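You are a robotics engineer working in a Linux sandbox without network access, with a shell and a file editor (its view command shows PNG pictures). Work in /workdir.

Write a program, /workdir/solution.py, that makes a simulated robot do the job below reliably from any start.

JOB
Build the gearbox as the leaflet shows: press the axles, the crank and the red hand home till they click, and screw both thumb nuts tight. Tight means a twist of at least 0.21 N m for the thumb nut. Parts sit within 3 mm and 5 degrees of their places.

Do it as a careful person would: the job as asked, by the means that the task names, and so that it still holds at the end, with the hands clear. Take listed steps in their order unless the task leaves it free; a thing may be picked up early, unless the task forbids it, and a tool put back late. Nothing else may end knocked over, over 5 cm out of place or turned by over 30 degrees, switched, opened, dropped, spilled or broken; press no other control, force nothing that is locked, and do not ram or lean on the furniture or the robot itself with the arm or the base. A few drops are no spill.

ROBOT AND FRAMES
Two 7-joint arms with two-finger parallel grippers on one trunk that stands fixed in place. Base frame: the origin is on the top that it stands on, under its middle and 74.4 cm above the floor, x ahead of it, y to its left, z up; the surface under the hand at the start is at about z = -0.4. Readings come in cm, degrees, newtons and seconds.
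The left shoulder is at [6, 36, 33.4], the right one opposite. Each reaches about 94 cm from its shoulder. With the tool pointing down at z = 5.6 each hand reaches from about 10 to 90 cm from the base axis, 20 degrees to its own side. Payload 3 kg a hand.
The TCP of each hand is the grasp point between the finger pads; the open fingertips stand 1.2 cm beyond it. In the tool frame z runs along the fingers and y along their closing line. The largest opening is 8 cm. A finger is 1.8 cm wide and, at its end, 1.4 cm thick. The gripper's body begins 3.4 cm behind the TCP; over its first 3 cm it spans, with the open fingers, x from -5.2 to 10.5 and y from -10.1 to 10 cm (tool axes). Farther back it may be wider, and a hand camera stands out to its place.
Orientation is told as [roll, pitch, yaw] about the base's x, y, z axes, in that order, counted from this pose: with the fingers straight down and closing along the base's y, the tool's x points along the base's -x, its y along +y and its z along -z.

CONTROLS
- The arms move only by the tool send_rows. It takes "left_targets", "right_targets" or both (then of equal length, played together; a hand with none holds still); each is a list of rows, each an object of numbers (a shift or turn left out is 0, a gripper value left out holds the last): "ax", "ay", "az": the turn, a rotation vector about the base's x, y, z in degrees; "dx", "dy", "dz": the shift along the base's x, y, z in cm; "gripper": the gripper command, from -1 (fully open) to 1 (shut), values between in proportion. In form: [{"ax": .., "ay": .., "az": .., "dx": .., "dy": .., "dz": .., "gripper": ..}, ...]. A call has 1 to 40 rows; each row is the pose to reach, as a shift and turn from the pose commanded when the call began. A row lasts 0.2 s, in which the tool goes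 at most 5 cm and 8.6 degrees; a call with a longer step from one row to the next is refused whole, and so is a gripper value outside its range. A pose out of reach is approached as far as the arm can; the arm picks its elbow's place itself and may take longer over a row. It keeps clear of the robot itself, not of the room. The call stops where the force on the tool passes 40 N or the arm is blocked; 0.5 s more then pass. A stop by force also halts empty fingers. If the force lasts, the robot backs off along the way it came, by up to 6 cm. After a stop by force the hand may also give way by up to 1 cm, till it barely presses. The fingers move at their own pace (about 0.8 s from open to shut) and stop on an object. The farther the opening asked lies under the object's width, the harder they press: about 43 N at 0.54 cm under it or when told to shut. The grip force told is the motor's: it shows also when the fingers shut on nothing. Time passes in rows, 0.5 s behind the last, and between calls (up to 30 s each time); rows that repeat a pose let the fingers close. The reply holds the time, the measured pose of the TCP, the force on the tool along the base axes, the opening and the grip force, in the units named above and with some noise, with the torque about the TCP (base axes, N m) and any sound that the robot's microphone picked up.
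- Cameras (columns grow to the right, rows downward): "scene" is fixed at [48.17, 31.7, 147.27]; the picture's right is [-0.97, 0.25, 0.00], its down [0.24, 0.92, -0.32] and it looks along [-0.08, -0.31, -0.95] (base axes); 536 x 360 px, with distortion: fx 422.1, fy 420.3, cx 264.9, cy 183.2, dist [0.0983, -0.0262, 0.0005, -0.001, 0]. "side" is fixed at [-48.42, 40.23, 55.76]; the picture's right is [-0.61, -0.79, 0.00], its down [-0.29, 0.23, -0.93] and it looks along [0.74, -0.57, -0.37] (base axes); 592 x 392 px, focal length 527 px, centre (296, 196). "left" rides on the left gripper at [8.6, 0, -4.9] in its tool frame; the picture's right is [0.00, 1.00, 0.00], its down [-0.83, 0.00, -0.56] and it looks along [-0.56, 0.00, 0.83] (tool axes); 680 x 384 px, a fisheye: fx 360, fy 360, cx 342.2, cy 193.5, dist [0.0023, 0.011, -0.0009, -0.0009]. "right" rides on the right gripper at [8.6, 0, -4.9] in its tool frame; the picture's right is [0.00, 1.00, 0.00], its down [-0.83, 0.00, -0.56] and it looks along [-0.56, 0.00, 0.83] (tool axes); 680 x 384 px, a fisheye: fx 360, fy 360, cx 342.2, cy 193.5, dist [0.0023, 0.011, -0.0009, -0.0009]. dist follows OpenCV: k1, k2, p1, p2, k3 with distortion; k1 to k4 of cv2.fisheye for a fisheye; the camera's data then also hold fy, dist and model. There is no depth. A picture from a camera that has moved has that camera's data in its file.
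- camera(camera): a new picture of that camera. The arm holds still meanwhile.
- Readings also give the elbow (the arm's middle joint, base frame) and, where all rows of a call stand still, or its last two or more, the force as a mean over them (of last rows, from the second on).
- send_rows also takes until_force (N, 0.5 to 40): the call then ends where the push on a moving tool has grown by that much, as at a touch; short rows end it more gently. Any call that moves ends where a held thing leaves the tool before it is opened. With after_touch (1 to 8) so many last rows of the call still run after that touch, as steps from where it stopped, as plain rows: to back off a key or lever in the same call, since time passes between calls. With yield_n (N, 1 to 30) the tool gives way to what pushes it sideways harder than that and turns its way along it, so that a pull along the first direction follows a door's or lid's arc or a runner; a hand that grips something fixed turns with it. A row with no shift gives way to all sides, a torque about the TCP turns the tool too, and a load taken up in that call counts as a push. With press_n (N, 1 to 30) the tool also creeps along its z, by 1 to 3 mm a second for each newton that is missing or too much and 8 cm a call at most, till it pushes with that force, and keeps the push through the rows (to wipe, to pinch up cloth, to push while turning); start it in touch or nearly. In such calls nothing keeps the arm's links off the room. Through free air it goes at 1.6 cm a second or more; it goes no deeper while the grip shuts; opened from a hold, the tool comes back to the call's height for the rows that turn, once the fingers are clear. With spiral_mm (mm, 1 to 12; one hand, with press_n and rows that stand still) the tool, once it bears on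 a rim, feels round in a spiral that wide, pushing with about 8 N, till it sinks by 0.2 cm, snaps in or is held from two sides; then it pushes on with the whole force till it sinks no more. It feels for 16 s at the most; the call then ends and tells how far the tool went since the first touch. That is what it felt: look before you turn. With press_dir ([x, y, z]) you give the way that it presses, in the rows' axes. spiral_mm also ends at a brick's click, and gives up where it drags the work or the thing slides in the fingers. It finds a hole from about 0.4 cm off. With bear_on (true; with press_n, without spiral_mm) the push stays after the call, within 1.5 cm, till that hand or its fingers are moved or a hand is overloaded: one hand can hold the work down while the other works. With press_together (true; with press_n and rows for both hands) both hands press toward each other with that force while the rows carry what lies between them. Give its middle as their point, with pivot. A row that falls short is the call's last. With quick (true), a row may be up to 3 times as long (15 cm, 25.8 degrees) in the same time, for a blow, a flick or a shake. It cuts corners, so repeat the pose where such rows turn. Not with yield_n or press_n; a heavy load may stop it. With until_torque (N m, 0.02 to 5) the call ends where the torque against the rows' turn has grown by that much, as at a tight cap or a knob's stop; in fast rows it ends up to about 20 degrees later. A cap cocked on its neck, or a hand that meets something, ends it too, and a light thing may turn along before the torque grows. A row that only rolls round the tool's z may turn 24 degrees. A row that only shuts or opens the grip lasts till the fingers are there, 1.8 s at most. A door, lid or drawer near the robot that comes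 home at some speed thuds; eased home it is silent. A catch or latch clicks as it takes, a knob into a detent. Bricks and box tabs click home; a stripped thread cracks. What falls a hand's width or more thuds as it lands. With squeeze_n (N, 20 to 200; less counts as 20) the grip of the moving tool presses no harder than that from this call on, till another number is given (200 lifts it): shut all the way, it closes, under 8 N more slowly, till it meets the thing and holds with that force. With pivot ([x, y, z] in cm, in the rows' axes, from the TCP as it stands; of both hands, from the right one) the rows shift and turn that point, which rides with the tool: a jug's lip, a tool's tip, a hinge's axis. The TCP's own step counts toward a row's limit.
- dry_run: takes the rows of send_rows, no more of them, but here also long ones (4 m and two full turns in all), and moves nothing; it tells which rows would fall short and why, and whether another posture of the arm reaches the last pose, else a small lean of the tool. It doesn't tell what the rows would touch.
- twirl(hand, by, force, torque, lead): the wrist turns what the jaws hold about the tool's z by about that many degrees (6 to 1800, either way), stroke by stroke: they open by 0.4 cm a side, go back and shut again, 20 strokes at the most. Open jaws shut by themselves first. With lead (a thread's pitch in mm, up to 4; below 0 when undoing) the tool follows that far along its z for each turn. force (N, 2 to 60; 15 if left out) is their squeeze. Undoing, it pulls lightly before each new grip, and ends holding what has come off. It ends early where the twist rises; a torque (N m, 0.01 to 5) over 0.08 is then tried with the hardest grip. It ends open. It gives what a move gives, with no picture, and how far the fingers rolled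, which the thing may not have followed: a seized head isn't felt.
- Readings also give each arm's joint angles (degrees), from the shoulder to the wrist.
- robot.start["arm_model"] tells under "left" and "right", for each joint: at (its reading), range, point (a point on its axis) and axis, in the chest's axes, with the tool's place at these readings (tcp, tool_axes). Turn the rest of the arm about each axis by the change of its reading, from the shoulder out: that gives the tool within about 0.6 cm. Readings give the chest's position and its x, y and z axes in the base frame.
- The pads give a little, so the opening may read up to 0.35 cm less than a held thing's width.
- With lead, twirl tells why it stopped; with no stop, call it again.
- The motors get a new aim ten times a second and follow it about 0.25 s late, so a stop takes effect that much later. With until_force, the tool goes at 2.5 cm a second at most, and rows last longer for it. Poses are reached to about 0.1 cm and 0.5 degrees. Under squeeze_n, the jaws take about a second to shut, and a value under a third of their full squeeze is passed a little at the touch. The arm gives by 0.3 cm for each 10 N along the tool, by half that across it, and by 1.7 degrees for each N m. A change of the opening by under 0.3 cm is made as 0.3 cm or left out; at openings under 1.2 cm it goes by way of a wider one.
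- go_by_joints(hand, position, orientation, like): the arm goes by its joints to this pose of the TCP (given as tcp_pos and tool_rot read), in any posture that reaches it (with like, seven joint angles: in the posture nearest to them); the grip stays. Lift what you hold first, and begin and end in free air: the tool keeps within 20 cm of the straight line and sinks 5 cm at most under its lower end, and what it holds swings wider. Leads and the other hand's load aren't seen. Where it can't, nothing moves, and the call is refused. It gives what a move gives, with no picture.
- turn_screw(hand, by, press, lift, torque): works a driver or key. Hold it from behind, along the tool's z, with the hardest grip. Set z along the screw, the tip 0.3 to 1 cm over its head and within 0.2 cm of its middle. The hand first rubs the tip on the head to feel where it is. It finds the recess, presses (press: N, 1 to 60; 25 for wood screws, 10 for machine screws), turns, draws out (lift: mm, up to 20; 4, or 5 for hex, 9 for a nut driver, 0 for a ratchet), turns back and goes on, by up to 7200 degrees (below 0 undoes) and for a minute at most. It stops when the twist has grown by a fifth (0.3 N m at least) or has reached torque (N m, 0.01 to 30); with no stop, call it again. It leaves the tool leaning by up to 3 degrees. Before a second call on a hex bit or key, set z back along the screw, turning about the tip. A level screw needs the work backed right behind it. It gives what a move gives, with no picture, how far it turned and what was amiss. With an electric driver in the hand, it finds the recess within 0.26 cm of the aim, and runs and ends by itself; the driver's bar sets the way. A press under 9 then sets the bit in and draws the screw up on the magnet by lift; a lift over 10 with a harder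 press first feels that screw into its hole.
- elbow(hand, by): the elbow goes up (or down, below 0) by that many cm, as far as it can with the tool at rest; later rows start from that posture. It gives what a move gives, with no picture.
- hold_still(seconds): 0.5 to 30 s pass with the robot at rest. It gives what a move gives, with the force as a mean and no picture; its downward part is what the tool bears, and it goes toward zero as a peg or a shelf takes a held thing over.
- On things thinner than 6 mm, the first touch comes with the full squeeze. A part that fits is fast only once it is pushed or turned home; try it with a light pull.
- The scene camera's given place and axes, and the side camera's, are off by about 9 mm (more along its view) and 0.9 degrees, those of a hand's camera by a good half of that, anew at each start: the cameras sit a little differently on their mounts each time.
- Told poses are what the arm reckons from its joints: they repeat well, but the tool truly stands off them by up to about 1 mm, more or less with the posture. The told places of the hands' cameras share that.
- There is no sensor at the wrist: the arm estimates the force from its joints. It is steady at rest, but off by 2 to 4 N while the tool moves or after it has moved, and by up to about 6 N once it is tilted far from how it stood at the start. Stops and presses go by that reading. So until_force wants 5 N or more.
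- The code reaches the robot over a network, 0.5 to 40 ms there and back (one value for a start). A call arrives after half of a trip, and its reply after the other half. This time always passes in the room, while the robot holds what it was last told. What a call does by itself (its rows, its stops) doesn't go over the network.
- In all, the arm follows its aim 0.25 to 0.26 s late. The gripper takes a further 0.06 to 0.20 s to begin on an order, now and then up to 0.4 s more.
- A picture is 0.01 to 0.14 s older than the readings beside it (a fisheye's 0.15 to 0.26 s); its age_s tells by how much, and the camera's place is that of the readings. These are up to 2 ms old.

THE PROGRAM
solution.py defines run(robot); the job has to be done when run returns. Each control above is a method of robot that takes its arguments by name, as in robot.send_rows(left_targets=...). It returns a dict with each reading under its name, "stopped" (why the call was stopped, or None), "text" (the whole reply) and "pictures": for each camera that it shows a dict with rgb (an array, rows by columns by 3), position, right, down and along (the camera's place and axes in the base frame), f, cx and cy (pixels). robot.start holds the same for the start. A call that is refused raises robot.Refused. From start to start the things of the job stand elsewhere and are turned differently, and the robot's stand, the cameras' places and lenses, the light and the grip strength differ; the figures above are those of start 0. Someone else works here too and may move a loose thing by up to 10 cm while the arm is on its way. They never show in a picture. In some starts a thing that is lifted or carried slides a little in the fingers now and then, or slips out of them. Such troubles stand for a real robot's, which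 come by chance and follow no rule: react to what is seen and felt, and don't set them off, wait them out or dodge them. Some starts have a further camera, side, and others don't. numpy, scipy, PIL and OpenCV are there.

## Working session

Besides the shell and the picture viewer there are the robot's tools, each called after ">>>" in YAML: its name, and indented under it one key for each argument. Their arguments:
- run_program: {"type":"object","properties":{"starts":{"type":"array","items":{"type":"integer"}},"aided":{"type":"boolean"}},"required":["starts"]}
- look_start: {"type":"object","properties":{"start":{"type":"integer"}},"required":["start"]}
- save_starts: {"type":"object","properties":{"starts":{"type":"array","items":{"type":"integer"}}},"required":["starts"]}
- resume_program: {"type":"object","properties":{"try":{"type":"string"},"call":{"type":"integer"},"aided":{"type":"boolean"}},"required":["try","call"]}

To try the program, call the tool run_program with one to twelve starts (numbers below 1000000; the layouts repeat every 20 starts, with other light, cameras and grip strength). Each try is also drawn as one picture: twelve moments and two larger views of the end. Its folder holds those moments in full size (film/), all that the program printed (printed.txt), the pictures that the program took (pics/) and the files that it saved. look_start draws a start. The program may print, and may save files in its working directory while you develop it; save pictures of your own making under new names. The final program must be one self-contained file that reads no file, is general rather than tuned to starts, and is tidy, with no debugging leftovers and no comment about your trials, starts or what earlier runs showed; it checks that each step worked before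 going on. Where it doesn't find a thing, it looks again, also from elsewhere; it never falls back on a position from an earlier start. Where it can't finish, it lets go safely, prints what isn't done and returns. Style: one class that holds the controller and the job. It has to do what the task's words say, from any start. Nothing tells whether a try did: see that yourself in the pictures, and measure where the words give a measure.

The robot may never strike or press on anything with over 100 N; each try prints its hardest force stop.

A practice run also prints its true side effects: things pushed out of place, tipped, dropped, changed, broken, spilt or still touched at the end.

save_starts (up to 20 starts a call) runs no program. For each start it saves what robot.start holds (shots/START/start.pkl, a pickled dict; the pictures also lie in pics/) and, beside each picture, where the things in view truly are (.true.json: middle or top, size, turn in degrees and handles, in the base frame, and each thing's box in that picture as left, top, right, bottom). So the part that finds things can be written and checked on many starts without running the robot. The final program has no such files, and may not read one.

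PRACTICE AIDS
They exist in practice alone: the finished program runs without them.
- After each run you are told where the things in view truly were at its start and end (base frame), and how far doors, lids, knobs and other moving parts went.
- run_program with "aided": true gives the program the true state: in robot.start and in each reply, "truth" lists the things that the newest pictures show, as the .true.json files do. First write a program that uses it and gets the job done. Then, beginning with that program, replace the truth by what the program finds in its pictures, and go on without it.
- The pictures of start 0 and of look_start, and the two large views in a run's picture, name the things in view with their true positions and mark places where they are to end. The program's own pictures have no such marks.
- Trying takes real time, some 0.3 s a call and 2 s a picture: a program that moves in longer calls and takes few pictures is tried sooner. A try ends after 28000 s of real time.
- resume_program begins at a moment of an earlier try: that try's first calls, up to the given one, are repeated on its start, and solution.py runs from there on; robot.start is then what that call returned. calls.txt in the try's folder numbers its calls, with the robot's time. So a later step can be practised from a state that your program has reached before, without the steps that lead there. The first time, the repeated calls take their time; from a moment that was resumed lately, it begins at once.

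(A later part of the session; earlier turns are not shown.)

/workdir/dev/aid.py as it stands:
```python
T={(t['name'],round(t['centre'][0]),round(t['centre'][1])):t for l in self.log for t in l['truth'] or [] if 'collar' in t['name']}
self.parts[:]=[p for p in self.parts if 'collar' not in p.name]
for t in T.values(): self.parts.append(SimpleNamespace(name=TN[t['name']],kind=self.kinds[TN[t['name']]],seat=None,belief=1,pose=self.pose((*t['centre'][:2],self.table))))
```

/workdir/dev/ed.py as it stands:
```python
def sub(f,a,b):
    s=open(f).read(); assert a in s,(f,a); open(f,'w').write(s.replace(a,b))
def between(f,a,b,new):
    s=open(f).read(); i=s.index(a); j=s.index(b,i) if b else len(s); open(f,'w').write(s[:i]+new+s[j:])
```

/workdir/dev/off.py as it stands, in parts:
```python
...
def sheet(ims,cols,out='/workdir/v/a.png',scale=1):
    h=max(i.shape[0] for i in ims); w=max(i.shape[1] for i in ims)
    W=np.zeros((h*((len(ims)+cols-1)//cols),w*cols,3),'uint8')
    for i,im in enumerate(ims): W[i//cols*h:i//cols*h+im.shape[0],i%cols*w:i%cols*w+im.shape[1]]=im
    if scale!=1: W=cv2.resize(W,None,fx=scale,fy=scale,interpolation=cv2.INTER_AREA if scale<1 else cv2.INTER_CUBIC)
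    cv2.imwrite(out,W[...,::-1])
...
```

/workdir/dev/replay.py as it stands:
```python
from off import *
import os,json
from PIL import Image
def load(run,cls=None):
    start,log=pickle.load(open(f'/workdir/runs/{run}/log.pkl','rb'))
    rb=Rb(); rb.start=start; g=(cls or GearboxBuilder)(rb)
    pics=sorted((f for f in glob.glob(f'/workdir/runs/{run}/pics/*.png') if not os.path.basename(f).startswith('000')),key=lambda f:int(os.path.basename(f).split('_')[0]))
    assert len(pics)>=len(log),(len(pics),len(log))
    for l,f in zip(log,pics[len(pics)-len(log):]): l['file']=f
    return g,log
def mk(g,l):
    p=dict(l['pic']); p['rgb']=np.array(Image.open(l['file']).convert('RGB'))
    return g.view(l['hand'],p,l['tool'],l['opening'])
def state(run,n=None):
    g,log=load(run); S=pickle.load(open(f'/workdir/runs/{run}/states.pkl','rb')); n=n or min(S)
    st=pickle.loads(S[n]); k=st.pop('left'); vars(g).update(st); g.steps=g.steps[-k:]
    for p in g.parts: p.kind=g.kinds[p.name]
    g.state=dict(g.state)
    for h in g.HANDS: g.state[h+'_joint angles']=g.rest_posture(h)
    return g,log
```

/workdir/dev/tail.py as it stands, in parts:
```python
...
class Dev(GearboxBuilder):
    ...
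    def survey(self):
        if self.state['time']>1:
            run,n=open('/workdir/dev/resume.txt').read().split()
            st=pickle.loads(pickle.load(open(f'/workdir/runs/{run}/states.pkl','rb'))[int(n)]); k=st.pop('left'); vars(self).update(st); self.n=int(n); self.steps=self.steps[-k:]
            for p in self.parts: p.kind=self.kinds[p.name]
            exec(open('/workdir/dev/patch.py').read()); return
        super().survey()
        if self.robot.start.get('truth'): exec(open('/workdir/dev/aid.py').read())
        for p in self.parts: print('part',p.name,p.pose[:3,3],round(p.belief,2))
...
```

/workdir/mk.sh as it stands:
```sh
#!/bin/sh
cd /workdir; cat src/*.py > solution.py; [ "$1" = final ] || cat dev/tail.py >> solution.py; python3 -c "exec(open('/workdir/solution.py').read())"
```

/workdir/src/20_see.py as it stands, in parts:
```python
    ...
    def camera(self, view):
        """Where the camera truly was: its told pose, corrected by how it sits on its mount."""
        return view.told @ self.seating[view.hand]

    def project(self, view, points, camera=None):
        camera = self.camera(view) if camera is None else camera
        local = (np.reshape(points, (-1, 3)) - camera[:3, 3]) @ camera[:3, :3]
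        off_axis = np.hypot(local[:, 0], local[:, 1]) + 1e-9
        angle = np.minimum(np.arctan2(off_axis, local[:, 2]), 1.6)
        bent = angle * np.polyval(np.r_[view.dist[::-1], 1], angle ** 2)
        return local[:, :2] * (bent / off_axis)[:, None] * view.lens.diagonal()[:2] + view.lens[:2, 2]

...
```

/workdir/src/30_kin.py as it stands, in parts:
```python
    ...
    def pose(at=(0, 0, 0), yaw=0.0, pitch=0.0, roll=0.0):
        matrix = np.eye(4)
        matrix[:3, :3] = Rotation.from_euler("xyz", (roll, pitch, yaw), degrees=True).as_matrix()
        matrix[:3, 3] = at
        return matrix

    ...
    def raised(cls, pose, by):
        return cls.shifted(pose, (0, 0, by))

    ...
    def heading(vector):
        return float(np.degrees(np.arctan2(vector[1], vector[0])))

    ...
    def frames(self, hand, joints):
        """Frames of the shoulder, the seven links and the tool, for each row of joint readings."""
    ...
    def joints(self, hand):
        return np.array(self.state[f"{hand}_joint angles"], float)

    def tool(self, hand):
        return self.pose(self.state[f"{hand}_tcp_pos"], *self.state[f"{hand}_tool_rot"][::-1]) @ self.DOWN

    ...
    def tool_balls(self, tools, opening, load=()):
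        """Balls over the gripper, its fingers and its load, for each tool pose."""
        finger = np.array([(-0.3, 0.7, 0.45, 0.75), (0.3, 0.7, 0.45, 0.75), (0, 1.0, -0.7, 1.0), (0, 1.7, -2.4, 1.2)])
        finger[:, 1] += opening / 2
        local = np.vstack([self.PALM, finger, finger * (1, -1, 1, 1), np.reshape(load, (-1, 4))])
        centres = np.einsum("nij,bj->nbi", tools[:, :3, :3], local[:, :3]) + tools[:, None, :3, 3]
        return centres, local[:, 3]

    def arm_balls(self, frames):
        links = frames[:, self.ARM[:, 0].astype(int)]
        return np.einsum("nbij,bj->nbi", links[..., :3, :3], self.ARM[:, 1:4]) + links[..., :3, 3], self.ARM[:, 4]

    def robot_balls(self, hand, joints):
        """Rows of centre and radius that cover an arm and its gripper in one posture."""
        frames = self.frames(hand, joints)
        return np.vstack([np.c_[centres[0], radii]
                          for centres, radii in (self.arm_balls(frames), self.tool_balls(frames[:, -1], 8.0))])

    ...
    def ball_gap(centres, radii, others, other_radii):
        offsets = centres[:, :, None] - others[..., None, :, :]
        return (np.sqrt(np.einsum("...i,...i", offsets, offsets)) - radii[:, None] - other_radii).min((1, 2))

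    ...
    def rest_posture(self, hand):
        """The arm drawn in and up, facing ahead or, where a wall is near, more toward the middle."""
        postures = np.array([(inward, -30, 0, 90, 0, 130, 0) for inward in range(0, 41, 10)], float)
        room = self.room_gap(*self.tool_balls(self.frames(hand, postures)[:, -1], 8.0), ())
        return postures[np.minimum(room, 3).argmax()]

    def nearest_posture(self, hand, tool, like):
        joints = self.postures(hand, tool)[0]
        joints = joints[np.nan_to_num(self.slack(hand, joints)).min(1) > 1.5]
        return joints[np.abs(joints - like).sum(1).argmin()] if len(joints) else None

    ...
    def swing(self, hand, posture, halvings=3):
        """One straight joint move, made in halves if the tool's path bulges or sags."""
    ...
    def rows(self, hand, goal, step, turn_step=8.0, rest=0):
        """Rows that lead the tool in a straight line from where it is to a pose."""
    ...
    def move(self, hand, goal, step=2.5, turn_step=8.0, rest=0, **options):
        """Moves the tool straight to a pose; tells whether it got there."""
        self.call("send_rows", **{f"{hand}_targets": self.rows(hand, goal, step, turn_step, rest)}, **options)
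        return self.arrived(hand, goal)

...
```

```bash
cd /workdir && grep -v "  err" runs/017_start16/printed.txt | sed -n '/STEP.*short/,/Traceback/p' | cut -c1-200; grep -v "  err" runs/017_start18/printed.txt | sed -n '/STEP.*short/,/Traceback/p' | cut -c1-250;  grep -h -B1 -A3 "passed its limit" runs/017_start18/printed.txt | cut -c1-250 | head; grep -h -A1 -E "send|go_b" runs/017_start18/printed.txt | grep -v "^--" | sed -n '61,100p' | paste - - | awk '{$1=$1};1' | sed -E 's/\] \[.*err/] err/' | cut -c1-150
```

```text
STEP 183 short collar -8.175 t 241.5 real 274 base [29.37  0.98 -0.84] -94.18
  pick short collar right [ 12.2  -18.6   -0.85] cost 1.4 [-37.  14.  79. 169.   8.  44.  24.]
    #184 r send  [28.35 -7.78 10.37] [  -0.3  -20.1 -124.1] F [ 1.  -2.2  1.6] op 3.6 0.0  
    #185 r go_b  [ 37.57 -22.73  14.18] [ 27.2  -7.7 160.2] F [1.7 0.4 0.8] op 3.6 0.0  
    #186 r go_b  [ 27.92 -21.57  11.58] [ 18.7   9.9 134. ] F [ 0.7 -1.3  0.7] op 3.6 0.1  
    #187 r go_b  [ 14.9  -17.9    6.87] [-0.3 39.9 14.8] F [1.2 0.7 0.5] op 3.6 0.1  
    #189 look ([12.2, -18.6, -0.3], -27.0, 0, [-0.8, 0.2])
    #190 r send  [ 12.49 -18.56   3.82] [-0.2 39.9 14.9] F [0.  0.6 0.6] op 3.6 0.1  
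    #191 r send {'until_force': 12} [ 12.42 -18.6    0.76] [-0.2 40.  14.9] F [ 1.2 -1.8  2.2] op 3.6 0.1  
    #192 r send {'squeeze_n': 200} [ 12.42 -18.6    0.76] [-0.2 39.9 14.9] F [ 1.2 -2.   2.2] op 1.72 19.9  
    #194 look ([12.2, -18.7, -0.3], -27.0, 0, [-0.8, 0.2])
    #195 r send  [ 12.48 -18.54   3.85] [-0.2 39.9 14.9] F [2.1 0.3 1.7] op 1.72 20.2  
    #196 r send  [ 14.95 -17.93   6.83] [-0.2 40.  14.9] F [1.8 0.7 1. ] op 1.72 19.8  
  picked at [ 12.23 -18.62  -0.85] belief 0.88 held [-0.89  0.    1.35]
    #197 r go_b  [  9.73 -19.4    7.04] [-4.9 51.1 22.7] F [ 2.1 -0.3  1.6] op 1.72 20.1  
    #198 r go_b  [22.24 -4.9  18.17] [14.2 46.  19.4] F [3.  0.4 0.6] op 1.71 20.2  
    #199 r go_b  [ 39.44 -17.65   6.85] [-0.1 40.  29.9] F [ 1.1 -0.6  0.6] op 1.71 20.2  
    #200 r send  [ 37.13 -18.95   3.92] [-0.1 40.  29.9] F [ 1.4 -1.7  0.5] op 1.71 19.6  
    #201 r send {'until_force': 8} [ 37.17 -18.93   0.87] [-0.1 40.1 29.9] F [ 0.4 -0.8  2.9] op 1.71 19.3  
    #203 look ([37.0, -19.0, -0.3], -11.0, 0, [-0.8, 0.2])
    #204 r send  [ 37.17 -18.93   0.86] [-0.1 40.1 29.9] F [ 0.5 -0.7  1.9] op 3.3 0.1  
    #205 r send  [ 39.4  -17.65   6.91] [-0.1 40.  29.9] F [ 0.6  0.5 -0.1] op 3.3 0.0  
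    #207 look ([37.0, -19.0, -0.3], -11.0, 0, [-0.8, 0.2])
  pick short collar right [ 37.01 -19.03  -0.85] cost 0.08 [ 29.   5.  -0. 164.   0.  11.  14.]
    #208 r send  [ 39.39 -17.6    6.89] [-0.1 40.1 29.9] F [0.9 0.8 0.3] op 3.6 0.1  
    #209 r go_b  [ 37.   -19.08   7.53] [-0.1 -0.2 14.9] F [ 0.4 -0.1  0.8] op 3.6 0.0  
    #211 look ([37.0, -19.0, -0.3], -11.0, 0, [-0.8, 0.2])
    #212 r send  [ 36.99 -19.03   3.52] [-0.1 -0.1 14.9] F [ 2.1 -1.2  0.1] op 3.6 0.0  
    #213 r send {'until_force': 12} [ 36.96 -19.     0.49] [-0.1 -0.1 14.9] F [ 0.3 -0.9  0.2] op 3.6 0.1  
    #214 r send {'squeeze_n': 200} [ 36.96 -19.     0.49] [-0.1 -0.1 14.9] F [ 0.3 -1.   0.2] op 1.73 20.1  
    #216 look ([37.0, -19.0, -0.3], -11.0, 0, [-0.8, 0.2])
    #217 r send  [ 36.95 -19.01   2.66] [-0.1  0.  14.9] F [ 0.6 -0.1  0. ] op 0.0 16.0 stopped in row 4 (right hand): the held thing left the tool; the commanded pose is now the measured one {'stoppe
    #218 r send  [ 36.94 -19.04   7.44] [-0.1 -0.1 14.9] F [-0.7 -1.4 -0.2] op 0.0 15.4  
Traceback (most recent call last):
STEP 185 short collar -8.175 t 229.2 real 256 base [ 28.24 -10.25  -0.06] -87.12
  pick short collar right [ 39.5  -34.4   -0.12] cost 0.12 [   3.    1.    0.  167.   -0.   12. -177.]
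    #186 r send  [ 28.74 -18.33  12.02] [   0.   -20.2 -162.4] F [-2.5 -3.  -0.9] op 3.6 0.1  
    #187 r go_b  [ 33.48 -14.65  12.08] [   0.   -20.4 -162.4] F [-1.3 -1.6  1.1] op 3.6 0.0  
    #188 r go_b  [ 39.5  -34.41   8.25] [   0.     0.  -179.8] F [-1.6 -0.6  0.3] op 3.6 0.1  
    #190 look ([39.5, -34.4, 0.4], -10.0, 0, [-0.1, 0.9])
    #191 r send  [ 39.51 -34.36   4.2 ] [   0.    -0.1 -179.7] F [-3.3 -1.8 -0.7] op 3.6 0.1  
    #192 r send {'until_force': 12} [ 39.48 -34.34   1.24] [   0.    -0.1 -179.7] F [-2.5 -1.7 -0.1] op 3.6 0.0  
    #193 r send {'squeeze_n': 200} [ 39.48 -34.35   1.25] [  0.   -0.1 179.9] F [-4.3 -1.4  0.4] op 1.71 33.1  
    #195 look ([39.5, -34.4, 0.4], -10.0, 0, [-0.1, 0.9])
    #196 r send  [ 39.5  -34.4    4.23] [  0.   -0.1 179.9] F [-1.9 -1.6 -3. ] op 1.71 32.7  
    #197 r send  [ 39.43 -34.4    8.23] [  0.   -0.1 179.9] F [-1.1 -1.5 -2.1] op 1.71 33.0  
  picked at [ 39.46 -34.38  -0.12] belief 0.86 held [-0.02  0.    1.36]
    #198 r go_b  [27.82 -2.03 12.38] [   0.1    0.1 -131.8] F [ 0.6 -1.   0.2] op 1.71 33.6  
    #200 look ([27.9, -2.1, 11.5], 38.0, 0, [11.0, 12.0])
    #201 r send  [27.77 -2.05  9.83] [   0.1    0.1 -131.8] F [-1.  -0.3  0.6] op 1.71 33.1  
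    #203 look ([27.8, -2.1, 9.0], 38.0, 0, [8.5, 9.5])
    #204 r send {'until_force': 7} [27.81 -2.06  8.62] [   0.1    0.1 -131.8] F [-2.9 -2.9  0.8] op 1.71 33.1  
  foot 7.315618758448753
    #205 r send {'until_force': 8} [27.81 -2.08  5.05] [   0.1    0.1 -131.8] F [-0.8 -2.6  0.8] op 1.71 32.8  
  foot 3.745618758448753
  foot 3.745618758448753
    #206 r send  [27.81 -2.08  5.05] [   0.1    0.1 -131.8] F [-0.8 -1.9  0.7] op 3.01 0.1  
    #207 r send  [27.75 -2.04 13.4 ] [   0.1    0.1 -131.8] F [-1.8 -2.7 -1.9] op 3.01 0.0  
    #209 look ([27.7, -2.1, 2.4], 38.0, 0, [1.9, 2.9])
STEP 209 short collar -2.725 t 260.3 real 294 base [ 28.18 -10.23  -0.06] -87.14
  pick short collar right [ 19.6  -26.9   -0.12] cost 3.11 [  14.   16.   -4.  155. -159.  -28.    6.]
    #210 r send  [27.75 -2.05 13.43] [  -0.2    0.  -131.9] F [-2.8 -2.5 -1.9] op 3.6 0.1  
    #211 r go_b  [ 36.07 -21.38  19.76] [-30.5   7.8 143. ] F [ 1.  -0.9 -0.6] op 3.6 0.1  
    #212 r go_b  [ 21.06 -27.26   8.22] [ -0.3 -20.2 164.9] F [-0.7 -1.  -1.8] op 3.6 0.0  
    #214 look ([19.6, -26.9, 0.4], 50.0, 0, [-0.1, 0.9])
    #215 r send  [ 19.8  -26.86   4.45] [ -0.2 -20.1 165. ] F [-2.1 -2.1 -0.5] op 3.6 0.1  
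    #216 r send {'until_force': 12} [ 19.83 -26.93   1.44] [ -0.2 -20.1 164.9] F [-2.4 -1.2  1.1] op 3.6 0.1  
    #217 r send {'squeeze_n': 200} [ 19.83 -26.93   1.44] [ -0.2 -20.1 164.9] F [-2.4 -1.3  1.3] op 1.71 33.5  
    #219 look ([19.6, -26.9, 0.4], 50.0, 0, [-0.1, 0.9])
    #220 r send  [ 19.81 -26.92   4.47] [ -0.2 -20.1 164.9] F [-2.1 -2.2 -2.2] op 1.71 32.8  
    #221 r send  [ 21.08 -27.27   8.33] [ -0.2 -20.1 164.9] F [-1.2 -0.9 -1.5] op 1.71 32.8  
  picked at [ 19.68 -26.87  -0.12] belief 0.82 held [ 0.39 -0.    1.52]
    #222 r go_b  [26.57 -6.59 44.67] [-63.2  30.5 153.7] F [-1.7 -6.  -2.9] op 1.71 33.1  
    #223 REFUSED go_by_joints it found no way there; nothing moved
    #224 REFUSED go_by_joints it found no way there; nothing moved
    #225 REFUSED go_by_joints it found no way there; nothing moved
Traceback (most recent call last):
err [ 0.01 0.01 0.03 -0.1 -0.24 0.22] #86 l go_b [31.52 35.98 69.34] [-0.1 9.9 0.1] F [-0.4 1.4 -0.6] op 8.01 0.0
err [-0.04 -0.01 0.01 -0.1 -0.1 0.12] #87 r go_b [47.84 -6.23 44.22] [ 1.3 5.1 46.5] F [-2.3 -1.6 -0.7] op 2.62 0.0
err [ 0.05 0.03 0. -0.03 0.29 -0.08] #88 r go_b [23.86 16.89 13.62] [-0.1 0.3 93.3] F [-1.3 -0.3 -0.4] op 2.62 0.1
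err [-0.04 0.06 -0. -0.29 -0.12 -0.08] #91 r send [23.81 17.18 9.62] [ 0. 0.3 93.2] F [-2.6 0.5 -0.6] op 2.62 0.1
err [-0.01 -0.01 -0. -0.3 -0.02 -0.18] #92 r send {'until_force': 12} [23.79 17.26 6.61] [ 0. 0.2 93.3] F [-2.3 1.6 1.3] op 2.62 0.0
err [-0.03 0.07 -0.01 -0.2 -0.01 -0.08] #93 r send {'squeeze_n': 200} [23.8 17.26 6.61] [ 0. 0.2 93.3] F [-2.1 1.5 1.2] op 0.8 33.0
#95 look ([23.8, 17.1, 4.3], -177.0, 0, [0.5, 8.0]) #96 r send [23.87 17.17 9.62] [ 0. 0.2 93.3] F [-0.7 -1.3 -4. ] op 0.8 32.8
err [ 0.05 -0.02 -0. -0.2 -0.01 -0.08] #97 r send [23.85 17.19 13.6 ] [ 0. 0.3 93.3] F [-3. -1.2 -2.8] op 0.8 33.2
err [ 0.03 0. -0.02 -0.3 -0.02 -0.08] #98 r go_b [34.25 8.05 17.99] [-0.2 0.2 62.7] F [-2.5 -0.9 -4.2] op 0.8 32.7
err [ 0.01 -0.04 -0.02 -0.09 -0.18 -0.18] #99 r go_b [27.7 -2.04 11.03] [-0.2 0.1 62.8] F [-2. -0.8 -0.7] op 0.8 32.7
err [-0.07 -0.03 0.02 -0. -0.22 -0.08] #102 r send [27.83 -2.04 8.42] [-0.2 0.2 62.8] F [-2.8 0. -1.7] op 0.8 33.5
err [ 0.01 -0.05 -0.04 -0.09 -0.18 0.09] #105 r send {'until_force': 7} [27.82 -1.97 7.39] [-0.2 0.2 62.8] F [-2.2 -1.4 3.4] op 0.8 32.8
err [-0. 0.02 0.13 -0.09 -0.18 0.09] #106 r send {'press_n': 30} [27.97 -1.77 6.76] [-0.1 -0.2 62.8] F [-3.2 -3.1 27.1] op 0.8 33.9 {'heard': 'snap'}
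foot 0.6985937379982756 #107 r send [27.96 -1.8 6.76] [-0.1 -0.1 62.8] F [-1.3 -1.7 -0.9] op 1.99 0.0
#108 r send [27.81 -1.99 10.95] err [-0.15 -0.19 -1.11 -0.31 0.05 0. ]
#111 r send [27.82 -1.98 10.92] [-0.2 0.3 62.8] F [-4. -2.7 -1. ] op 2.59 0.1 #112 r go_b [24.09 12.88 20.66] [-0.3 0.2 78.3] F [-1.7 -1. -1.9] op 2.5
err [-0.05 0.05 0.04 -0.26 -0.25 -0.08] #113 r go_b [24.1 12.87 13.63] [-0.2 0.2 78.2] F [-2.4 -1.1 -2.4] op 2.59 0.1
err [-0.04 0.04 0.01 -0.24 -0.16 -0.18] #116 r send [24.08 13.21 9.62] [-0.2 0.2 78.2] F [-2.3 -1.9 -0.8] op 2.59 0.0
err [ 0.04 0.03 -0. -0.24 -0.16 -0.18] #117 r send {'until_force': 12} [24.05 13.21 6.63] [-0.2 0.1 78.2] F [-3. -2.4 1.1] op 2.59 0.0
err [ 0.01 0.03 0.01 -0.14 -0.18 -0.18] #118 r send {'squeeze_n': 200} [24.05 13.21 6.64] [-0.2 0.1 78.2] F [-3. -2.3 1.3] op 0.77 33.0
```

View /workdir/runs/017_start18/film.png

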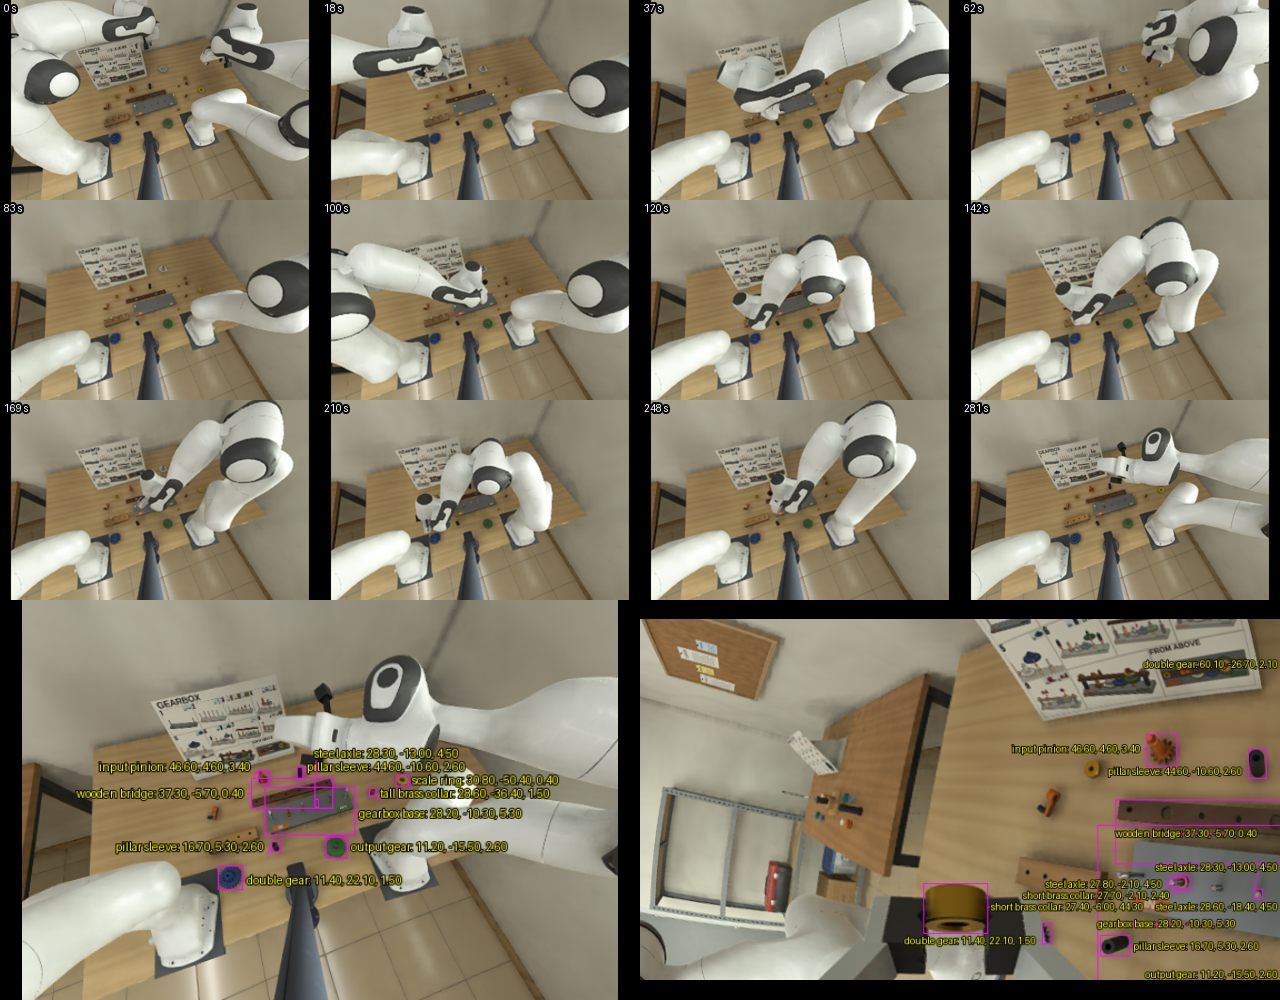

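```bash
cd /workdir && echo "017_start0 178" > dev/resume.txt && cat > dev/patch.py <<'E'
def dry(hand,T):
    r=self.robot.dry_run(**{hand+'_targets':self.rows(hand,T,1.0)}); print('DRY',T[:3,3],r['text'][:420])
print(self.joints('left'),self.joints('right'),self.tool('left')[:3,3])
self.move('left',self.raised(self.tool('left'),7))
for yaw in (30,-60,120):
  for at in [(24.2,-38.6,8),(20,-30,8)]:
    dry('left',self.pose(at,yaw)@self.DOWN)
for at in [(32,-36,17),(28,-37,17),(24.2,-38.6,17),(24.2,-38.6,10)]:
    T=self.pose(at,0)@self.DOWN; q=self.nearest_posture('left',T,np.array([70,55,0,65,0,60,-60.])); print(at,q, self.swing('left',q))
self.steps=[]
E
./mk.sh
```

```text
(no output)
```

>>> resume_program:
  try: "017_start0"
  call: 178
  aided: true

```text
start 0: the program ran to its end; ended at 215 s after 1 calls; force stops 0; side effects: none; picture: runs/018_start0/film.png
truly, at the start (base frame, cm): gearbox base middle [25.8, -18.6, 5.0], turned -89.0 degrees; short brass collar middle [8.0, -50.9, 0.1], turned 122.0 degrees; short brass collar middle [24.2, -38.6, 0.1], turned -50.0 degrees; medium brass collar middle [46.3, -52.8, 0.7], turned 154.0 degrees; tall brass collar middle [22.3, -49.0, 1.2], turned 32.0 degrees; input pinion middle [13.9, -24.0, 3.1], turned -5.0 degrees; double gear middle [38.4, -61.4, 1.8], turned -18.0 degrees; double gear middle [52.9, 24.9, 1.2], turned -179.0 degrees; output gear middle [14.6, -65.0, 2.3], turned 40.0 degrees; pillar sleeve middle [42.7, 25.3, 2.3], turned -112.0 degrees; pillar sleeve middle [34.8, -16.2, 2.3], turned 81.0 degrees; wooden bridge middle [42.3, -17.0, 0.1], turned -85.0 degrees; scale ring middle [59.6, -46.7, 0.1], turned -3.0 degrees; steel axle middle [29.8, 15.4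, 4.0], turned -147.0 degrees; steel axle middle [32.0, 12.1, 4.0], turned -147.0 degrees; steel axle middle [34.2, 8.7, 4.0], turned -147.0 degrees
truly, at the end (base frame, cm): gearbox base middle [25.8, -18.6, 5.0], turned -89.0 degrees; short brass collar middle [8.0, -50.9, 0.1], turned 122.0 degrees; short brass collar middle [24.2, -38.6, 0.1], turned -50.0 degrees; medium brass collar middle [46.3, -52.8, 0.7], turned 154.0 degrees; tall brass collar middle [22.3, -49.0, 1.2], turned 32.0 degrees; input pinion middle [13.9, -24.0, 3.1], turned -5.0 degrees; double gear middle [38.4, -61.4, 1.8], turned -18.0 degrees; double gear middle [52.9, 24.9, 1.2], turned -179.0 degrees; output gear middle [14.6, -65.0, 2.3], turned 40.0 degrees; pillar sleeve middle [42.7, 25.3, 2.3], turned -112.0 degrees; pillar sleeve middle [34.8, -16.2, 2.3], turned 81.0 degrees; wooden bridge middle [42.3, -17.0, 0.1], turned -85.0 degrees; scale ring middle [59.6, -46.7, 0.1], turned -3.0 degrees; steel axle middle [26.0, -26.9, 4.2], turned -132.0 degrees; steel axle middle [25.6, -10.5, 4.2], turned -147.0 degrees; steel axle middle [25.7, -16.0, 4.2], turned -147.0 degrees
```

```bash
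cd /workdir && r=$(ls -d runs/* | tail -1); echo $r; cut -c1-480 $r/printed.txt | grep -v "  err" | head -40; grep -B7 REFUSED runs/017_start0/printed.txt | cut -c1-200
```

```text
runs/018_start0
[  67.9   36.3    4.8  101.8   -4.2   42.2 -133.9] [ -0.3 -30.1   0.2  90.1   0.  129.9  -0.3] [ 26.01 -26.76  10.23]
    #179 l send  [ 25.95 -26.73  17.28] [ -0.1  -0.1 151.2] F [-0.6 -0.5 -1. ] op 1.99 0.1  
Traceback (most recent call last):
  File "solution.py", line 1139, in run
    try: g.build()
         ~~~~~~~^^
  File "solution.py", line 1079, in build
    self.survey()
    ~~~~~~~~~~~^^
  File "solution.py", line 1124, in survey
    exec(open('/workdir/dev/patch.py').read()); return
    ~~~~^^^^^^^^^^^^^^^^^^^^^^^^^^^^^^^^^^^^^^
  File "<string>", line 7, in <module>
  File "<string>", line 2, in dry
NameError: name 'self' is not defined

END real 1
                                                                                                                                                                                                                                                                                                                                                                                                                                                                                                
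        err [-0.07  0.2  -1.55  0.15  0.49 -0.  ]
    #178 look ([26.0, -26.9, 4.2], -132.0, 2, [0.4, 8.0])
STEP 178 short collar -8.175 t 214.0 real 249 base [ 25.8  -18.62  -0.31] -88.54
  pick short collar left [ 24.2  -38.6   -0.33] cost 1.92 [ 62.  62.  23.  63. -24.  59. -64.]
    #179 l send  [ 26.01 -26.76  10.23] [ -0.1  -0.1 151.1] F [ 0.5 -0.3 -1.3] op 2.5 0.0  
    #180 l go_b  [ 27.83 -32.44  17.19] [ -0.2  -0.2 151.1] F [-0.5  0.2 -1.6] op 2.5 0.1  
        err [-0.    0.01  0.01  0.06 -0.02 -0.11]
    #181 REFUSED go_by_joints it found no way there; nothing moved
```

```bash
cd /workdir && python3 - <<'E'
exec(open('dev/ed.py').read())
sub('dev/tail.py',"exec(open('/workdir/dev/patch.py').read())","exec(open('/workdir/dev/patch.py').read(),dict(globals(),self=self))")
sub('dev/tail.py',"exec(open('/workdir/dev/aid.py').read())","exec(open('/workdir/dev/aid.py').read(),dict(globals(),self=self))")
E
./mk.sh; for r in runs/017*; do grep -B1 "^STEP" $r/printed.txt | grep look | cut -c1-100; done
```

```text
    #109 look ([25.6, -10.5, 4.2], -147.0, 2, [0.4, 8.0])
    #132 look ([25.8, -16.0, 4.2], -147.0, 3, [0.4, 8.0])
    #155 look ([25.8, -16.0, 4.2], -147.0, 2, [0.4, 8.0])
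    #178 look ([26.0, -26.9, 4.2], -132.0, 2, [0.4, 8.0])
    #108 look ([25.9, 30.3, 3.5], -171.0, 0, [-0.2, 7.3])
    #133 look ([29.6, 3.9, 3.7], 133.0, 3, [-0.1, 7.5])
    #158 look ([29.1, -1.9, 3.7], -97.0, 3, [-0.1, 7.5])
    #183 look ([28.7, -7.3, 3.7], -109.0, 3, [-0.1, 7.5])
    #110 look ([27.8, -2.0, 4.5], 153.0, 2, [0.7, 8.3])
    #135 look ([27.8, -2.0, 4.5], 153.0, 2, [0.7, 8.3])
    #160 look ([28.3, -13.0, 4.5], 137.0, 1, [0.7, 8.2])
    #185 look ([28.6, -18.4, 4.5], -72.0, 1, [0.7, 8.3])
    #209 look ([27.7, -2.1, 2.4], 38.0, 0, [1.9, 2.9])
```

>>> resume_program:
  try: "017_start0"
  call: 178
  aided: true

```text
start 0: the program ran to its end; ended at 222 s after 11 calls; force stops 0; side effects: none; picture: runs/019_start0/film.png
truly, at the start (base frame, cm): gearbox base middle [25.8, -18.6, 5.0], turned -89.0 degrees; short brass collar middle [8.0, -50.9, 0.1], turned 122.0 degrees; short brass collar middle [24.2, -38.6, 0.1], turned -50.0 degrees; medium brass collar middle [46.3, -52.8, 0.7], turned 154.0 degrees; tall brass collar middle [22.3, -49.0, 1.2], turned 32.0 degrees; input pinion middle [13.9, -24.0, 3.1], turned -5.0 degrees; double gear middle [38.4, -61.4, 1.8], turned -18.0 degrees; double gear middle [52.9, 24.9, 1.2], turned -179.0 degrees; output gear middle [14.6, -65.0, 2.3], turned 40.0 degrees; pillar sleeve middle [42.7, 25.3, 2.3], turned -112.0 degrees; pillar sleeve middle [34.8, -16.2, 2.3], turned 81.0 degrees; wooden bridge middle [42.3, -17.0, 0.1], turned -85.0 degrees; scale ring middle [59.6, -46.7, 0.1], turned -3.0 degrees; steel axle middle [29.8, 15.4, 4.0], turned -147.0 degrees; steel axle middle [32.0, 12.1, 4.0], turned -147.0 degrees; steel axle middle [34.2, 8.7, 4.0],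 turned -147.0 degrees
truly, at the end (base frame, cm): gearbox base middle [25.8, -18.6, 5.0], turned -89.0 degrees; short brass collar middle [8.0, -50.9, 0.1], turned 122.0 degrees; short brass collar middle [24.2, -38.6, 0.1], turned -50.0 degrees; medium brass collar middle [46.3, -52.8, 0.7], turned 154.0 degrees; tall brass collar middle [22.3, -49.0, 1.2], turned 32.0 degrees; input pinion middle [13.9, -24.0, 3.1], turned -5.0 degrees; double gear middle [38.4, -61.4, 1.8], turned -18.0 degrees; double gear middle [52.9, 24.9, 1.2], turned -179.0 degrees; output gear middle [14.6, -65.0, 2.3], turned 40.0 degrees; pillar sleeve middle [42.7, 25.3, 2.3], turned -112.0 degrees; pillar sleeve middle [34.8, -16.2, 2.3], turned 81.0 degrees; wooden bridge middle [42.3, -17.0, 0.1], turned -85.0 degrees; scale ring middle [59.6, -46.7, 0.1], turned -3.0 degrees; steel axle middle [26.0, -26.9, 4.2], turned -132.0 degrees; steel axle middle [25.6, -10.5, 4.2], turned -147.0 degrees; steel axle middle [25.7, -16.0, 4.2], turned -147.0 degrees
```

```bash
cd /workdir && r=$(ls -d runs/* | tail -1); echo $r; cut -c1-480 $r/printed.txt | grep -v "  err" | sed 's/ *$//' | head -40
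```

```text
runs/019_start0
[  67.9   36.3    4.8  101.8   -4.2   42.2 -133.9] [ -0.3 -30.1   0.2  90.1   0.  129.9  -0.3] [ 26.01 -26.77  10.22]
    #179 l send  [ 25.98 -26.74  17.22] [ -0.1  -0.1 151.2] F [-0.7 -0.4 -1.1] op 1.99 0.0
DRY [ 24.2 -38.6   8. ] left hand would fall short: row 10, 11, 12, 13, 14, 15, 16 (row 10: the arm would meet the other arm; short by 0.4 cm and 3.0 degrees; no clear posture reaches the last pose from here; it does with the tool turned by [-14.0, 4.0, 0.0] degrees about the base axes)
DRY [ 20. -30.   8.] left hand would fall short: row 13, 14, 15, 16 (row 13: the arm would meet the robot's body; short by 0.7 cm and 7.0 degrees; no clear posture reaches the last pose from here; it does with the tool turned by [-29.0, 8.0, 0.0] degrees about the base axes)
DRY [ 24.2 -38.6   8. ] left hand would fall short: row 13, 14, 15, 16, 17, 18, 19 (row 13: the arm would meet the robot's body; short by 0.6 cm and 6.0 degrees; no clear posture reaches the last pose from here; it does with the tool turned by [-14.0, 4.0, 0.0] degrees about the base axes)
DRY [ 20. -30.   8.] left hand would fall short: row 14, 15, 16, 17, 18, 19 (row 14: the arm would meet the robot's body; short by 0.7 cm and 9.0 degrees; no clear posture reaches the last pose from here)
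DRY [ 24.2 -38.6   8. ] every row is in reach
DRY [ 20. -30.   8.] left hand would fall short: row 8, 9, 10, 11, 12 (row 8: the arm would meet the robot's body; short by 1.0 cm and 3.0 degrees; no clear posture reaches the last pose from here)
    #180 l go_b  [ 32.02 -36.    16.98] [ 0.1  0.2 -0.2] F [ 1.  -0.1 -0.5] op 1.99 0.1
(32, -36, 17) [70.14 50.49 -0.   65.54  0.   63.97 70.14] True
    #181 l go_b  [ 28.05 -37.    17.01] [ 0.1  0.1 -0.2] F [ 0.4 -0.9 -0.1] op 1.99 0.1
(28, -37, 17) [73.22 49.67 -0.   67.    0.   63.33 73.22] True
    #182 REFUSED go_by_joints it found no way there; nothing moved
(24.2, -38.6, 17) [76.28 51.14  0.   64.38 -0.   64.48 76.28] False
    #183 REFUSED go_by_joints it found no way there; nothing moved
(24.2, -38.6, 10) [76.28 56.81  0.   64.79 -0.   58.4  76.28] False
END real 7
```

```bash
cd /workdir && cat > dev/patch.py <<'E'
import re
hand='left'
self.move('left',self.raised(self.tool('left'),9))
T=self.pose((42,5,20),-40)@self.DOWN; self.swing(hand,self.nearest_posture(hand,T,np.array([40,0,0,130,0,50,0.])))
out=[]
def row(T):
    now=self.aim[hand]; return dict(zip(("dx","dy","dz","ax","ay","az"),np.r_[T[:3,3]-now[:3,3],Rotation.from_matrix(T[:3,:3]@now[:3,:3].T).as_rotvec(degrees=True)].tolist()))
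lines=[((36,-36),(6,-36)),((36,-25),(0,-25)),((36,-14),(0,-14)),((36,0),(0,0)),((36,10),(-2,10)),((36,18),(-2,18)),((44,36),(6,36)),((30,63),(5,35))]
for (a,b),z,(rel,tilt) in product(lines,(2,9),[(0,0),(50,0),(90,0),(-50,0),(-90,0),(-140,0),(0,25),(0,45),(-50,30),(-100,30),(50,30)]):
    b3=np.array([*b,z]); yaw=self.heading((np.array([*a,z])+2*b3)/3-self.shoulder[hand])+rel
    P=[self.pose(p,yaw,tilt)@self.DOWN for p in np.linspace((*a,z),b3,38)]
    try: t=self.robot.dry_run(left_targets=[row(T) for T in P])['text']
    except self.robot.Refused as e: t='REF '+str(e)
    out.append((P,t,rel,tilt))
pickle.dump(out,open('dry.pkl','wb'))
self.steps=[]
E
./mk.sh
```

```text
(no output)
```

>>> resume_program:
  try: "017_start0"
  call: 178

```text
start 0: the program ran to its end; ended at 223 s after 178 calls; force stops 0; side effects: none; picture: runs/020_start0/film.png
truly, at the start (base frame, cm): gearbox base middle [25.8, -18.6, 5.0], turned -89.0 degrees; short brass collar middle [8.0, -50.9, 0.1], turned 122.0 degrees; short brass collar middle [24.2, -38.6, 0.1], turned -50.0 degrees; medium brass collar middle [46.3, -52.8, 0.7], turned 154.0 degrees; tall brass collar middle [22.3, -49.0, 1.2], turned 32.0 degrees; input pinion middle [13.9, -24.0, 3.1], turned -5.0 degrees; double gear middle [38.4, -61.4, 1.8], turned -18.0 degrees; double gear middle [52.9, 24.9, 1.2], turned -179.0 degrees; output gear middle [14.6, -65.0, 2.3], turned 40.0 degrees; pillar sleeve middle [42.7, 25.3, 2.3], turned -112.0 degrees; pillar sleeve middle [34.8, -16.2, 2.3], turned 81.0 degrees; wooden bridge middle [42.3, -17.0, 0.1], turned -85.0 degrees; scale ring middle [59.6, -46.7, 0.1], turned -3.0 degrees; steel axle middle [29.8, 15.4, 4.0], turned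 -147.0 degrees; steel axle middle [32.0, 12.1, 4.0], turned -147.0 degrees; steel axle middle [34.2, 8.7, 4.0], turned -147.0 degrees
truly, at the end (base frame, cm): gearbox base middle [25.8, -18.6, 5.0], turned -89.0 degrees; short brass collar middle [8.0, -50.9, 0.1], turned 122.0 degrees; short brass collar middle [24.2, -38.6, 0.1], turned -50.0 degrees; medium brass collar middle [46.3, -52.8, 0.7], turned 154.0 degrees; tall brass collar middle [22.3, -49.0, 1.2], turned 32.0 degrees; input pinion middle [13.9, -24.0, 3.1], turned -5.0 degrees; double gear middle [38.4, -61.4, 1.8], turned -18.0 degrees; double gear middle [52.9, 24.9, 1.2], turned -179.0 degrees; output gear middle [14.6, -65.0, 2.3], turned 40.0 degrees; pillar sleeve middle [42.7, 25.3, 2.3], turned -112.0 degrees; pillar sleeve middle [34.8, -16.2, 2.3], turned 81.0 degrees; wooden bridge middle [42.3, -17.0, 0.1], turned -85.0 degrees; scale ring middle [59.6, -46.7, 0.1], turned -3.0 degrees; steel axle middle [26.0, -26.9, 4.2], turned -132.0 degrees; steel axle middle [25.6, -10.5, 4.2], turned -147.0 degrees; steel axle middle [25.7, -16.0, 4.2], turned -147.0 degrees
```

```bash
cd /workdir && r=$(ls -d runs/* | tail -1); echo $r; tail -3 $r/printed.txt | cut -c1-100; cp $r/dry.pkl data/; cat > /tmp/a.py <<'E'
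import sys; sys.path.insert(0,'/workdir/dev')
from replay import *
import re,collections
g,log=state('017_start0',178)
D=pickle.load(open('/workdir/data/dry.pkl','rb'))
oth=g.robot_balls('right',g.rest_posture('right'))
R=collections.defaultdict(list)
for P,t,rel,tilt in D:
    m=re.search(r'\(row (\d+): ([^;]*);',t)
    if not m: R[t[:30]].append(0); continue
    i=int(m[1])-1; T=P[i]; f=g.heading(T[:3,3]-g.shoulder['left'])
    q=g.nearest_posture('left',T,np.array([-f,10,0,130,0,30,0.]))
    c,r=g.tool_balls(T[None],2.0)
    row=[*T[:3,3].round(),rel,tilt,i,g.ball_gap(c,r,g.MAST[:,:3],g.MAST[:,3])[0],g.ball_gap(c,r,oth[:,:3],oth[:,3])[0]]
    if q is not None:
        a,ar=g.arm_balls(g.frames('left',q)); k=g.ARM[:,0]>=3; tr=g.ARM[:,0]<=2
        row+=[g.ball_gap(a[:,k],ar[k],g.MAST[:,:3],g.MAST[:,3])[0],g.ball_gap(a[:,k],ar[k],oth[:,:3],oth[:,3])[0],g.ball_gap(c,r,a[:,tr],ar[tr])[0]]
    R[re.sub(r'\d','#',m[2])].append(row)
for k,v in R.items():
    print(k,len(v))
    if 'meet' in k:
        for r in v:
            if r[2]<5: print('  ',' '.join(f'{x:.0f}' if i<6 else f'{x:.1f}' for i,x in enumerate(r)))
E
python3 /tmp/a.py
```

```text
runs/020_start0
        err [ 0.05  0.02  0.01 -0.05 -0.22  0.  ]
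END real 85
                                                                                                    
the arm would meet the robot's body 110
   25 -36 2 0 0 13 26.4 0.8 6.5 7.2 52.6
   25 -36 2 50 0 14 26.9 1.3 6.2 6.4 52.8
   26 -36 2 90 0 12 27.6 0.7 6.8 8.0 51.0
   23 -36 2 -50 0 16 26.2 1.4 5.6 4.7 51.8
   21 -36 2 -90 0 19 24.8 0.5 4.8 2.3 50.5
   36 -36 2 -140 0 0 36.7 14.4 9.7 14.4 55.6
   28 -36 2 -100 30 10 26.5 4.0 5.9 -1.3 50.9
   21 -25 2 0 0 15 15.5 1.3 8.4 6.2 42.3
   22 -25 2 50 0 14 15.6 1.6 8.7 7.0 44.9
   21 -25 2 90 0 15 16.1 0.9 8.4 6.2 43.5
   17 -25 2 -50 0 20 13.7 0.8 6.9 2.0 43.7
   18 -25 2 -90 0 19 13.8 2.1 7.2 2.8 42.5
   36 -25 2 -140 0 0 29.0 13.9 13.3 19.4 52.3
   24 -25 2 0 25 12 20.0 2.3 6.6 7.3 46.0
   24 -25 2 -50 30 12 18.0 3.7 4.2 -0.9 46.3
   24 -25 2 -100 30 12 15.3 2.3 8.1 1.8 43.1
   20 -25 2 50 30 16 18.2 1.2 9.5 9.1 47.3
   3 -14 2 0 0 34 -2.4 6.7 -0.2 5.3 29.2
   4 -14 2 50 0 33 1.2 3.9 0.3 5.1 31.4
   8 -14 2 90 0 29 -0.0 2.6 2.9 5.1 30.4
   2 -14 2 -50 0 35 1.2 4.8 -0.7 5.5 31.6
   2 -14 2 -90 0 35 -1.8 2.6 -0.7 5.5 30.4
   36 -14 2 -140 0 0 23.5 18.4 16.4 22.9 43.2
   16 -14 2 0 45 21 8.9 2.3 5.3 0.5 37.6
   9 -14 2 -50 30 28 1.9 3.0 3.7 1.9 34.4
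   12 -14 2 -100 30 25 -0.2 2.9 5.0 5.3 30.2
   13 0 2 0 0 24 -3.7 21.5 0.5 18.9 15.9
   8 0 2 50 0 29 -3.4 17.1 -2.2 18.3 17.9
   14 0 2 90 0 23 -2.7 17.8 1.3 19.2 17.3
   8 0 2 -50 0 29 -3.4 20.2 -2.2 18.3 18.6
   8 0 2 -90 0 29 -3.4 16.5 -2.2 18.3 16.4
   36 0 2 -140 0 0 19.5 27.8 19.5 30.8 31.9
   12 0 2 0 25 25 -3.0 18.5 0.9 10.8 19.6
   12 0 2 0 45 25 -2.0 14.4 3.3 8.6 23.4
   14 0 2 -50 30 23 -3.8 17.3 -1.9 10.7 20.6
   15 0 2 -100 30 22 -1.7 17.0 -3.8 15.8 16.9
   6 0 2 50 30 31 -2.3 15.2 -1.0 15.5 19.0
   8 10 2 50 0 27 -3.0 27.0 2.7 28.0 8.4
   3 10 2 90 0 32 -3.6 26.3 2.6 28.1 6.5
   3 10 2 -90 0 32 -3.6 26.3 2.6 22.5 6.5
   8 10 2 -140 0 27 -2.9 27.9 2.7 17.9 9.7
   9 10 2 0 25 26 -1.8 28.0 -1.5 19.2 9.6
   12 10 2 0 45 23 -3.5 24.1 0.4 16.4 14.1
   10 10 2 -50 30 25 -0.9 26.0 -3.0 20.0 10.8
   10 10 2 -100 30 25 -3.3 26.3 1.8 22.3 6.5
   7 10 2 50 30 28 -3.9 25.2 1.6 24.9 9.9
   9 18 2 50 0 26 4.1 34.8 5.4 30.5 1.4
   6 18 2 -50 0 29 7.4 38.1 6.0 26.5 0.9
   15 18 2 -90 0 20 8.9 35.9 12.2 34.4 1.4
   6 18 2 -140 0 29 3.2 35.6 4.7 25.6 1.1
   -1 18 2 0 45 36 1.2 32.4 -2.9 22.1 6.6
   19 18 2 -100 30 17 6.3 35.0 9.9 29.3 2.2
   5 18 2 50 30 30 2.3 33.1 7.6 32.6 1.2
   23 36 2 50 0 20 25.1 54.3 21.7 44.8 1.5
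   23 36 2 -50 0 20 26.5 55.5 31.6 56.0 1.5
   20 36 2 -140 0 23 29.0 56.2 30.3 55.3 0.4
   18 36 2 0 45 25 26.2 54.2 32.2 52.3 0.5
   20 36 2 -50 30 23 23.1 51.6 15.4 40.2 1.1
   27 36 2 -100 30 17 26.7 55.1 23.6 45.5 1.5
   20 36 2 50 30 23 27.8 57.0 36.7 61.6 1.1
   19 51 2 0 0 16 37.6 68.6 34.4 58.3 -0.1
   17 49 2 50 0 19 35.3 64.9 33.5 57.3 0.3
   19 50 2 90 0 17 37.6 67.7 34.0 57.7 -0.1
   17 49 2 -50 0 19 35.6 64.9 35.6 61.5 1.1
   19 50 2 -90 0 17 37.6 67.7 35.9 61.5 -0.1
   16 48 2 0 25 20 37.4 67.2 26.7 46.0 0.6
   14 45 2 0 45 24 37.2 66.4 35.0 59.8 -0.0
   15 46 2 -50 30 22 33.5 63.5 32.4 57.2 0.9
   19 51 2 -100 30 16 36.9 65.3 28.0 49.8 0.7
the arm is stretched 10
the arm would meet the other arm 12
   5 -14 2 0 25 32 2.2 3.6 4.7 -0.8 32.8
every row is in reach 9
joint #, # at its end (# is at the shoulder) 8
joint # at its end (# is at the shoulder) 27
```

```bash
cd /workdir && sed -i "s/if 'meet' in k/if 'other' in k/; s/if r\[2\]<5: print/if 1: print/" /tmp/a.py && cat >> /tmp/a.py <<'E'
for at,yaw in [((28,-37,17),0),((24.2,-38.6,17),0),((24.2,-38.6,10),0),((24.2,-38.6,8),120),((24.2,-38.6,8),30),((24.2,-38.6,8),-60),((20,-30,8),120)]:
    T=g.pose(at,yaw)@g.DOWN; q=g.nearest_posture('left',T,np.array([70,55,0,65,0,60,-60.]))
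    c,r=g.tool_balls(T[None],2.0); a,ar=g.arm_balls(g.frames('left',q)); k=g.ARM[:,0]>=3
    print(at,yaw,[(g.ball_gap(c,r,o[:,:3],o[:,3]).round(1),g.ball_gap(a[:,k],ar[k],o[:,:3],o[:,3]).round(1)) for o in (oth[:2],oth[2:6],oth[6:],g.MAST)])
E
python3 /tmp/a.py | sed 's/array//g'; python3 - <<'E'
import sys; sys.path.insert(0,'/workdir/dev')
from replay import *
g,log=state('017_start18')
ims=[]
for l in [log[4],log[12]]:
    v=mk(g,l); im=np.clip(v.rgb*1.8,0,255).astype('uint8'); im0=im.copy()
    for b in g.MAST:
        p=g.project(v,b[:3])[0]; d=np.linalg.norm(g.camera(v)[:3,3]-b[:3]); cv2.circle(im,tuple(p.astype(int)),int(360*b[3]/d),(0,255,0))
    ims+=[im0[::-1,::-1],im[::-1,::-1]]
sheet(ims,2)
E
```

```text
the arm would meet the robot's body 110
the arm is stretched 10
the arm would meet the other arm 12
   25 -36 9 0 0 13 26.4 1.8 7.4 6.6 51.0
   26 -36 9 90 0 12 27.7 1.3 7.6 7.3 50.1
   22 -36 9 -90 0 17 25.6 2.4 6.3 3.8 49.7
   29 -36 9 -100 30 9 27.4 5.9 5.9 -0.0 50.0
   24 -25 9 0 25 12 21.0 2.7 7.7 6.4 44.2
   28 -25 9 -50 30 8 19.7 7.4 7.7 3.2 47.4
   26 -25 9 -100 30 10 17.6 4.7 10.7 -1.3 44.8
   5 -14 2 0 25 32 2.2 3.6 4.7 -0.8 32.8
   14 -14 9 0 25 23 7.0 6.4 9.7 -1.0 35.0
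   18 -14 9 0 45 18 12.9 4.0 7.7 3.7 37.9
   22 -14 9 -50 30 14 7.7 10.6 10.8 -0.7 36.0
   2 -14 9 50 30 35 2.9 3.5 6.3 -0.7 33.4
every row is in reach 9
joint #, # at its end (# is at the shoulder) 8
joint # at its end (# is at the shoulder) 27
(28, -37, 17) 0 [(([10.8]), ([20.2])), (([4.5]), ([12.])), (([8.2]), ([8.9])), (([31.5]), ([8.5]))]
(24.2, -38.6, 17) 0 [(([8.9]), ([17.9])), (([1.1]), ([8.2])), (([5.6]), ([5.8])), (([30.7]), ([6.8]))]
(24.2, -38.6, 10) 0 [(([3.2]), ([12.6])), (([-0.5]), ([7.7])), (([11.4]), ([5.4])), (([29.3]), ([6.1]))]
(24.2, -38.6, 8) 120 [(([4.]), ([11.3])), (([3.]), ([7.1])), (([9.8]), ([5.9])), (([32.6]), ([5.9]))]
(24.2, -38.6, 8) 30 [(([4.3]), ([11.3])), (([2.8]), ([7.1])), (([10.9]), ([5.9])), (([28.5]), ([5.9]))]
(24.2, -38.6, 8) -60 [(([4.]), ([11.3])), (([3.]), ([7.1])), (([9.8]), ([5.9])), (([27.3]), ([5.9]))]
(20, -30, 8) 120 [(([-0.4]), ([8.9])), (([-2.3]), ([4.2])), (([6.4]), ([2.9])), (([23.1]), ([7.7]))]
```

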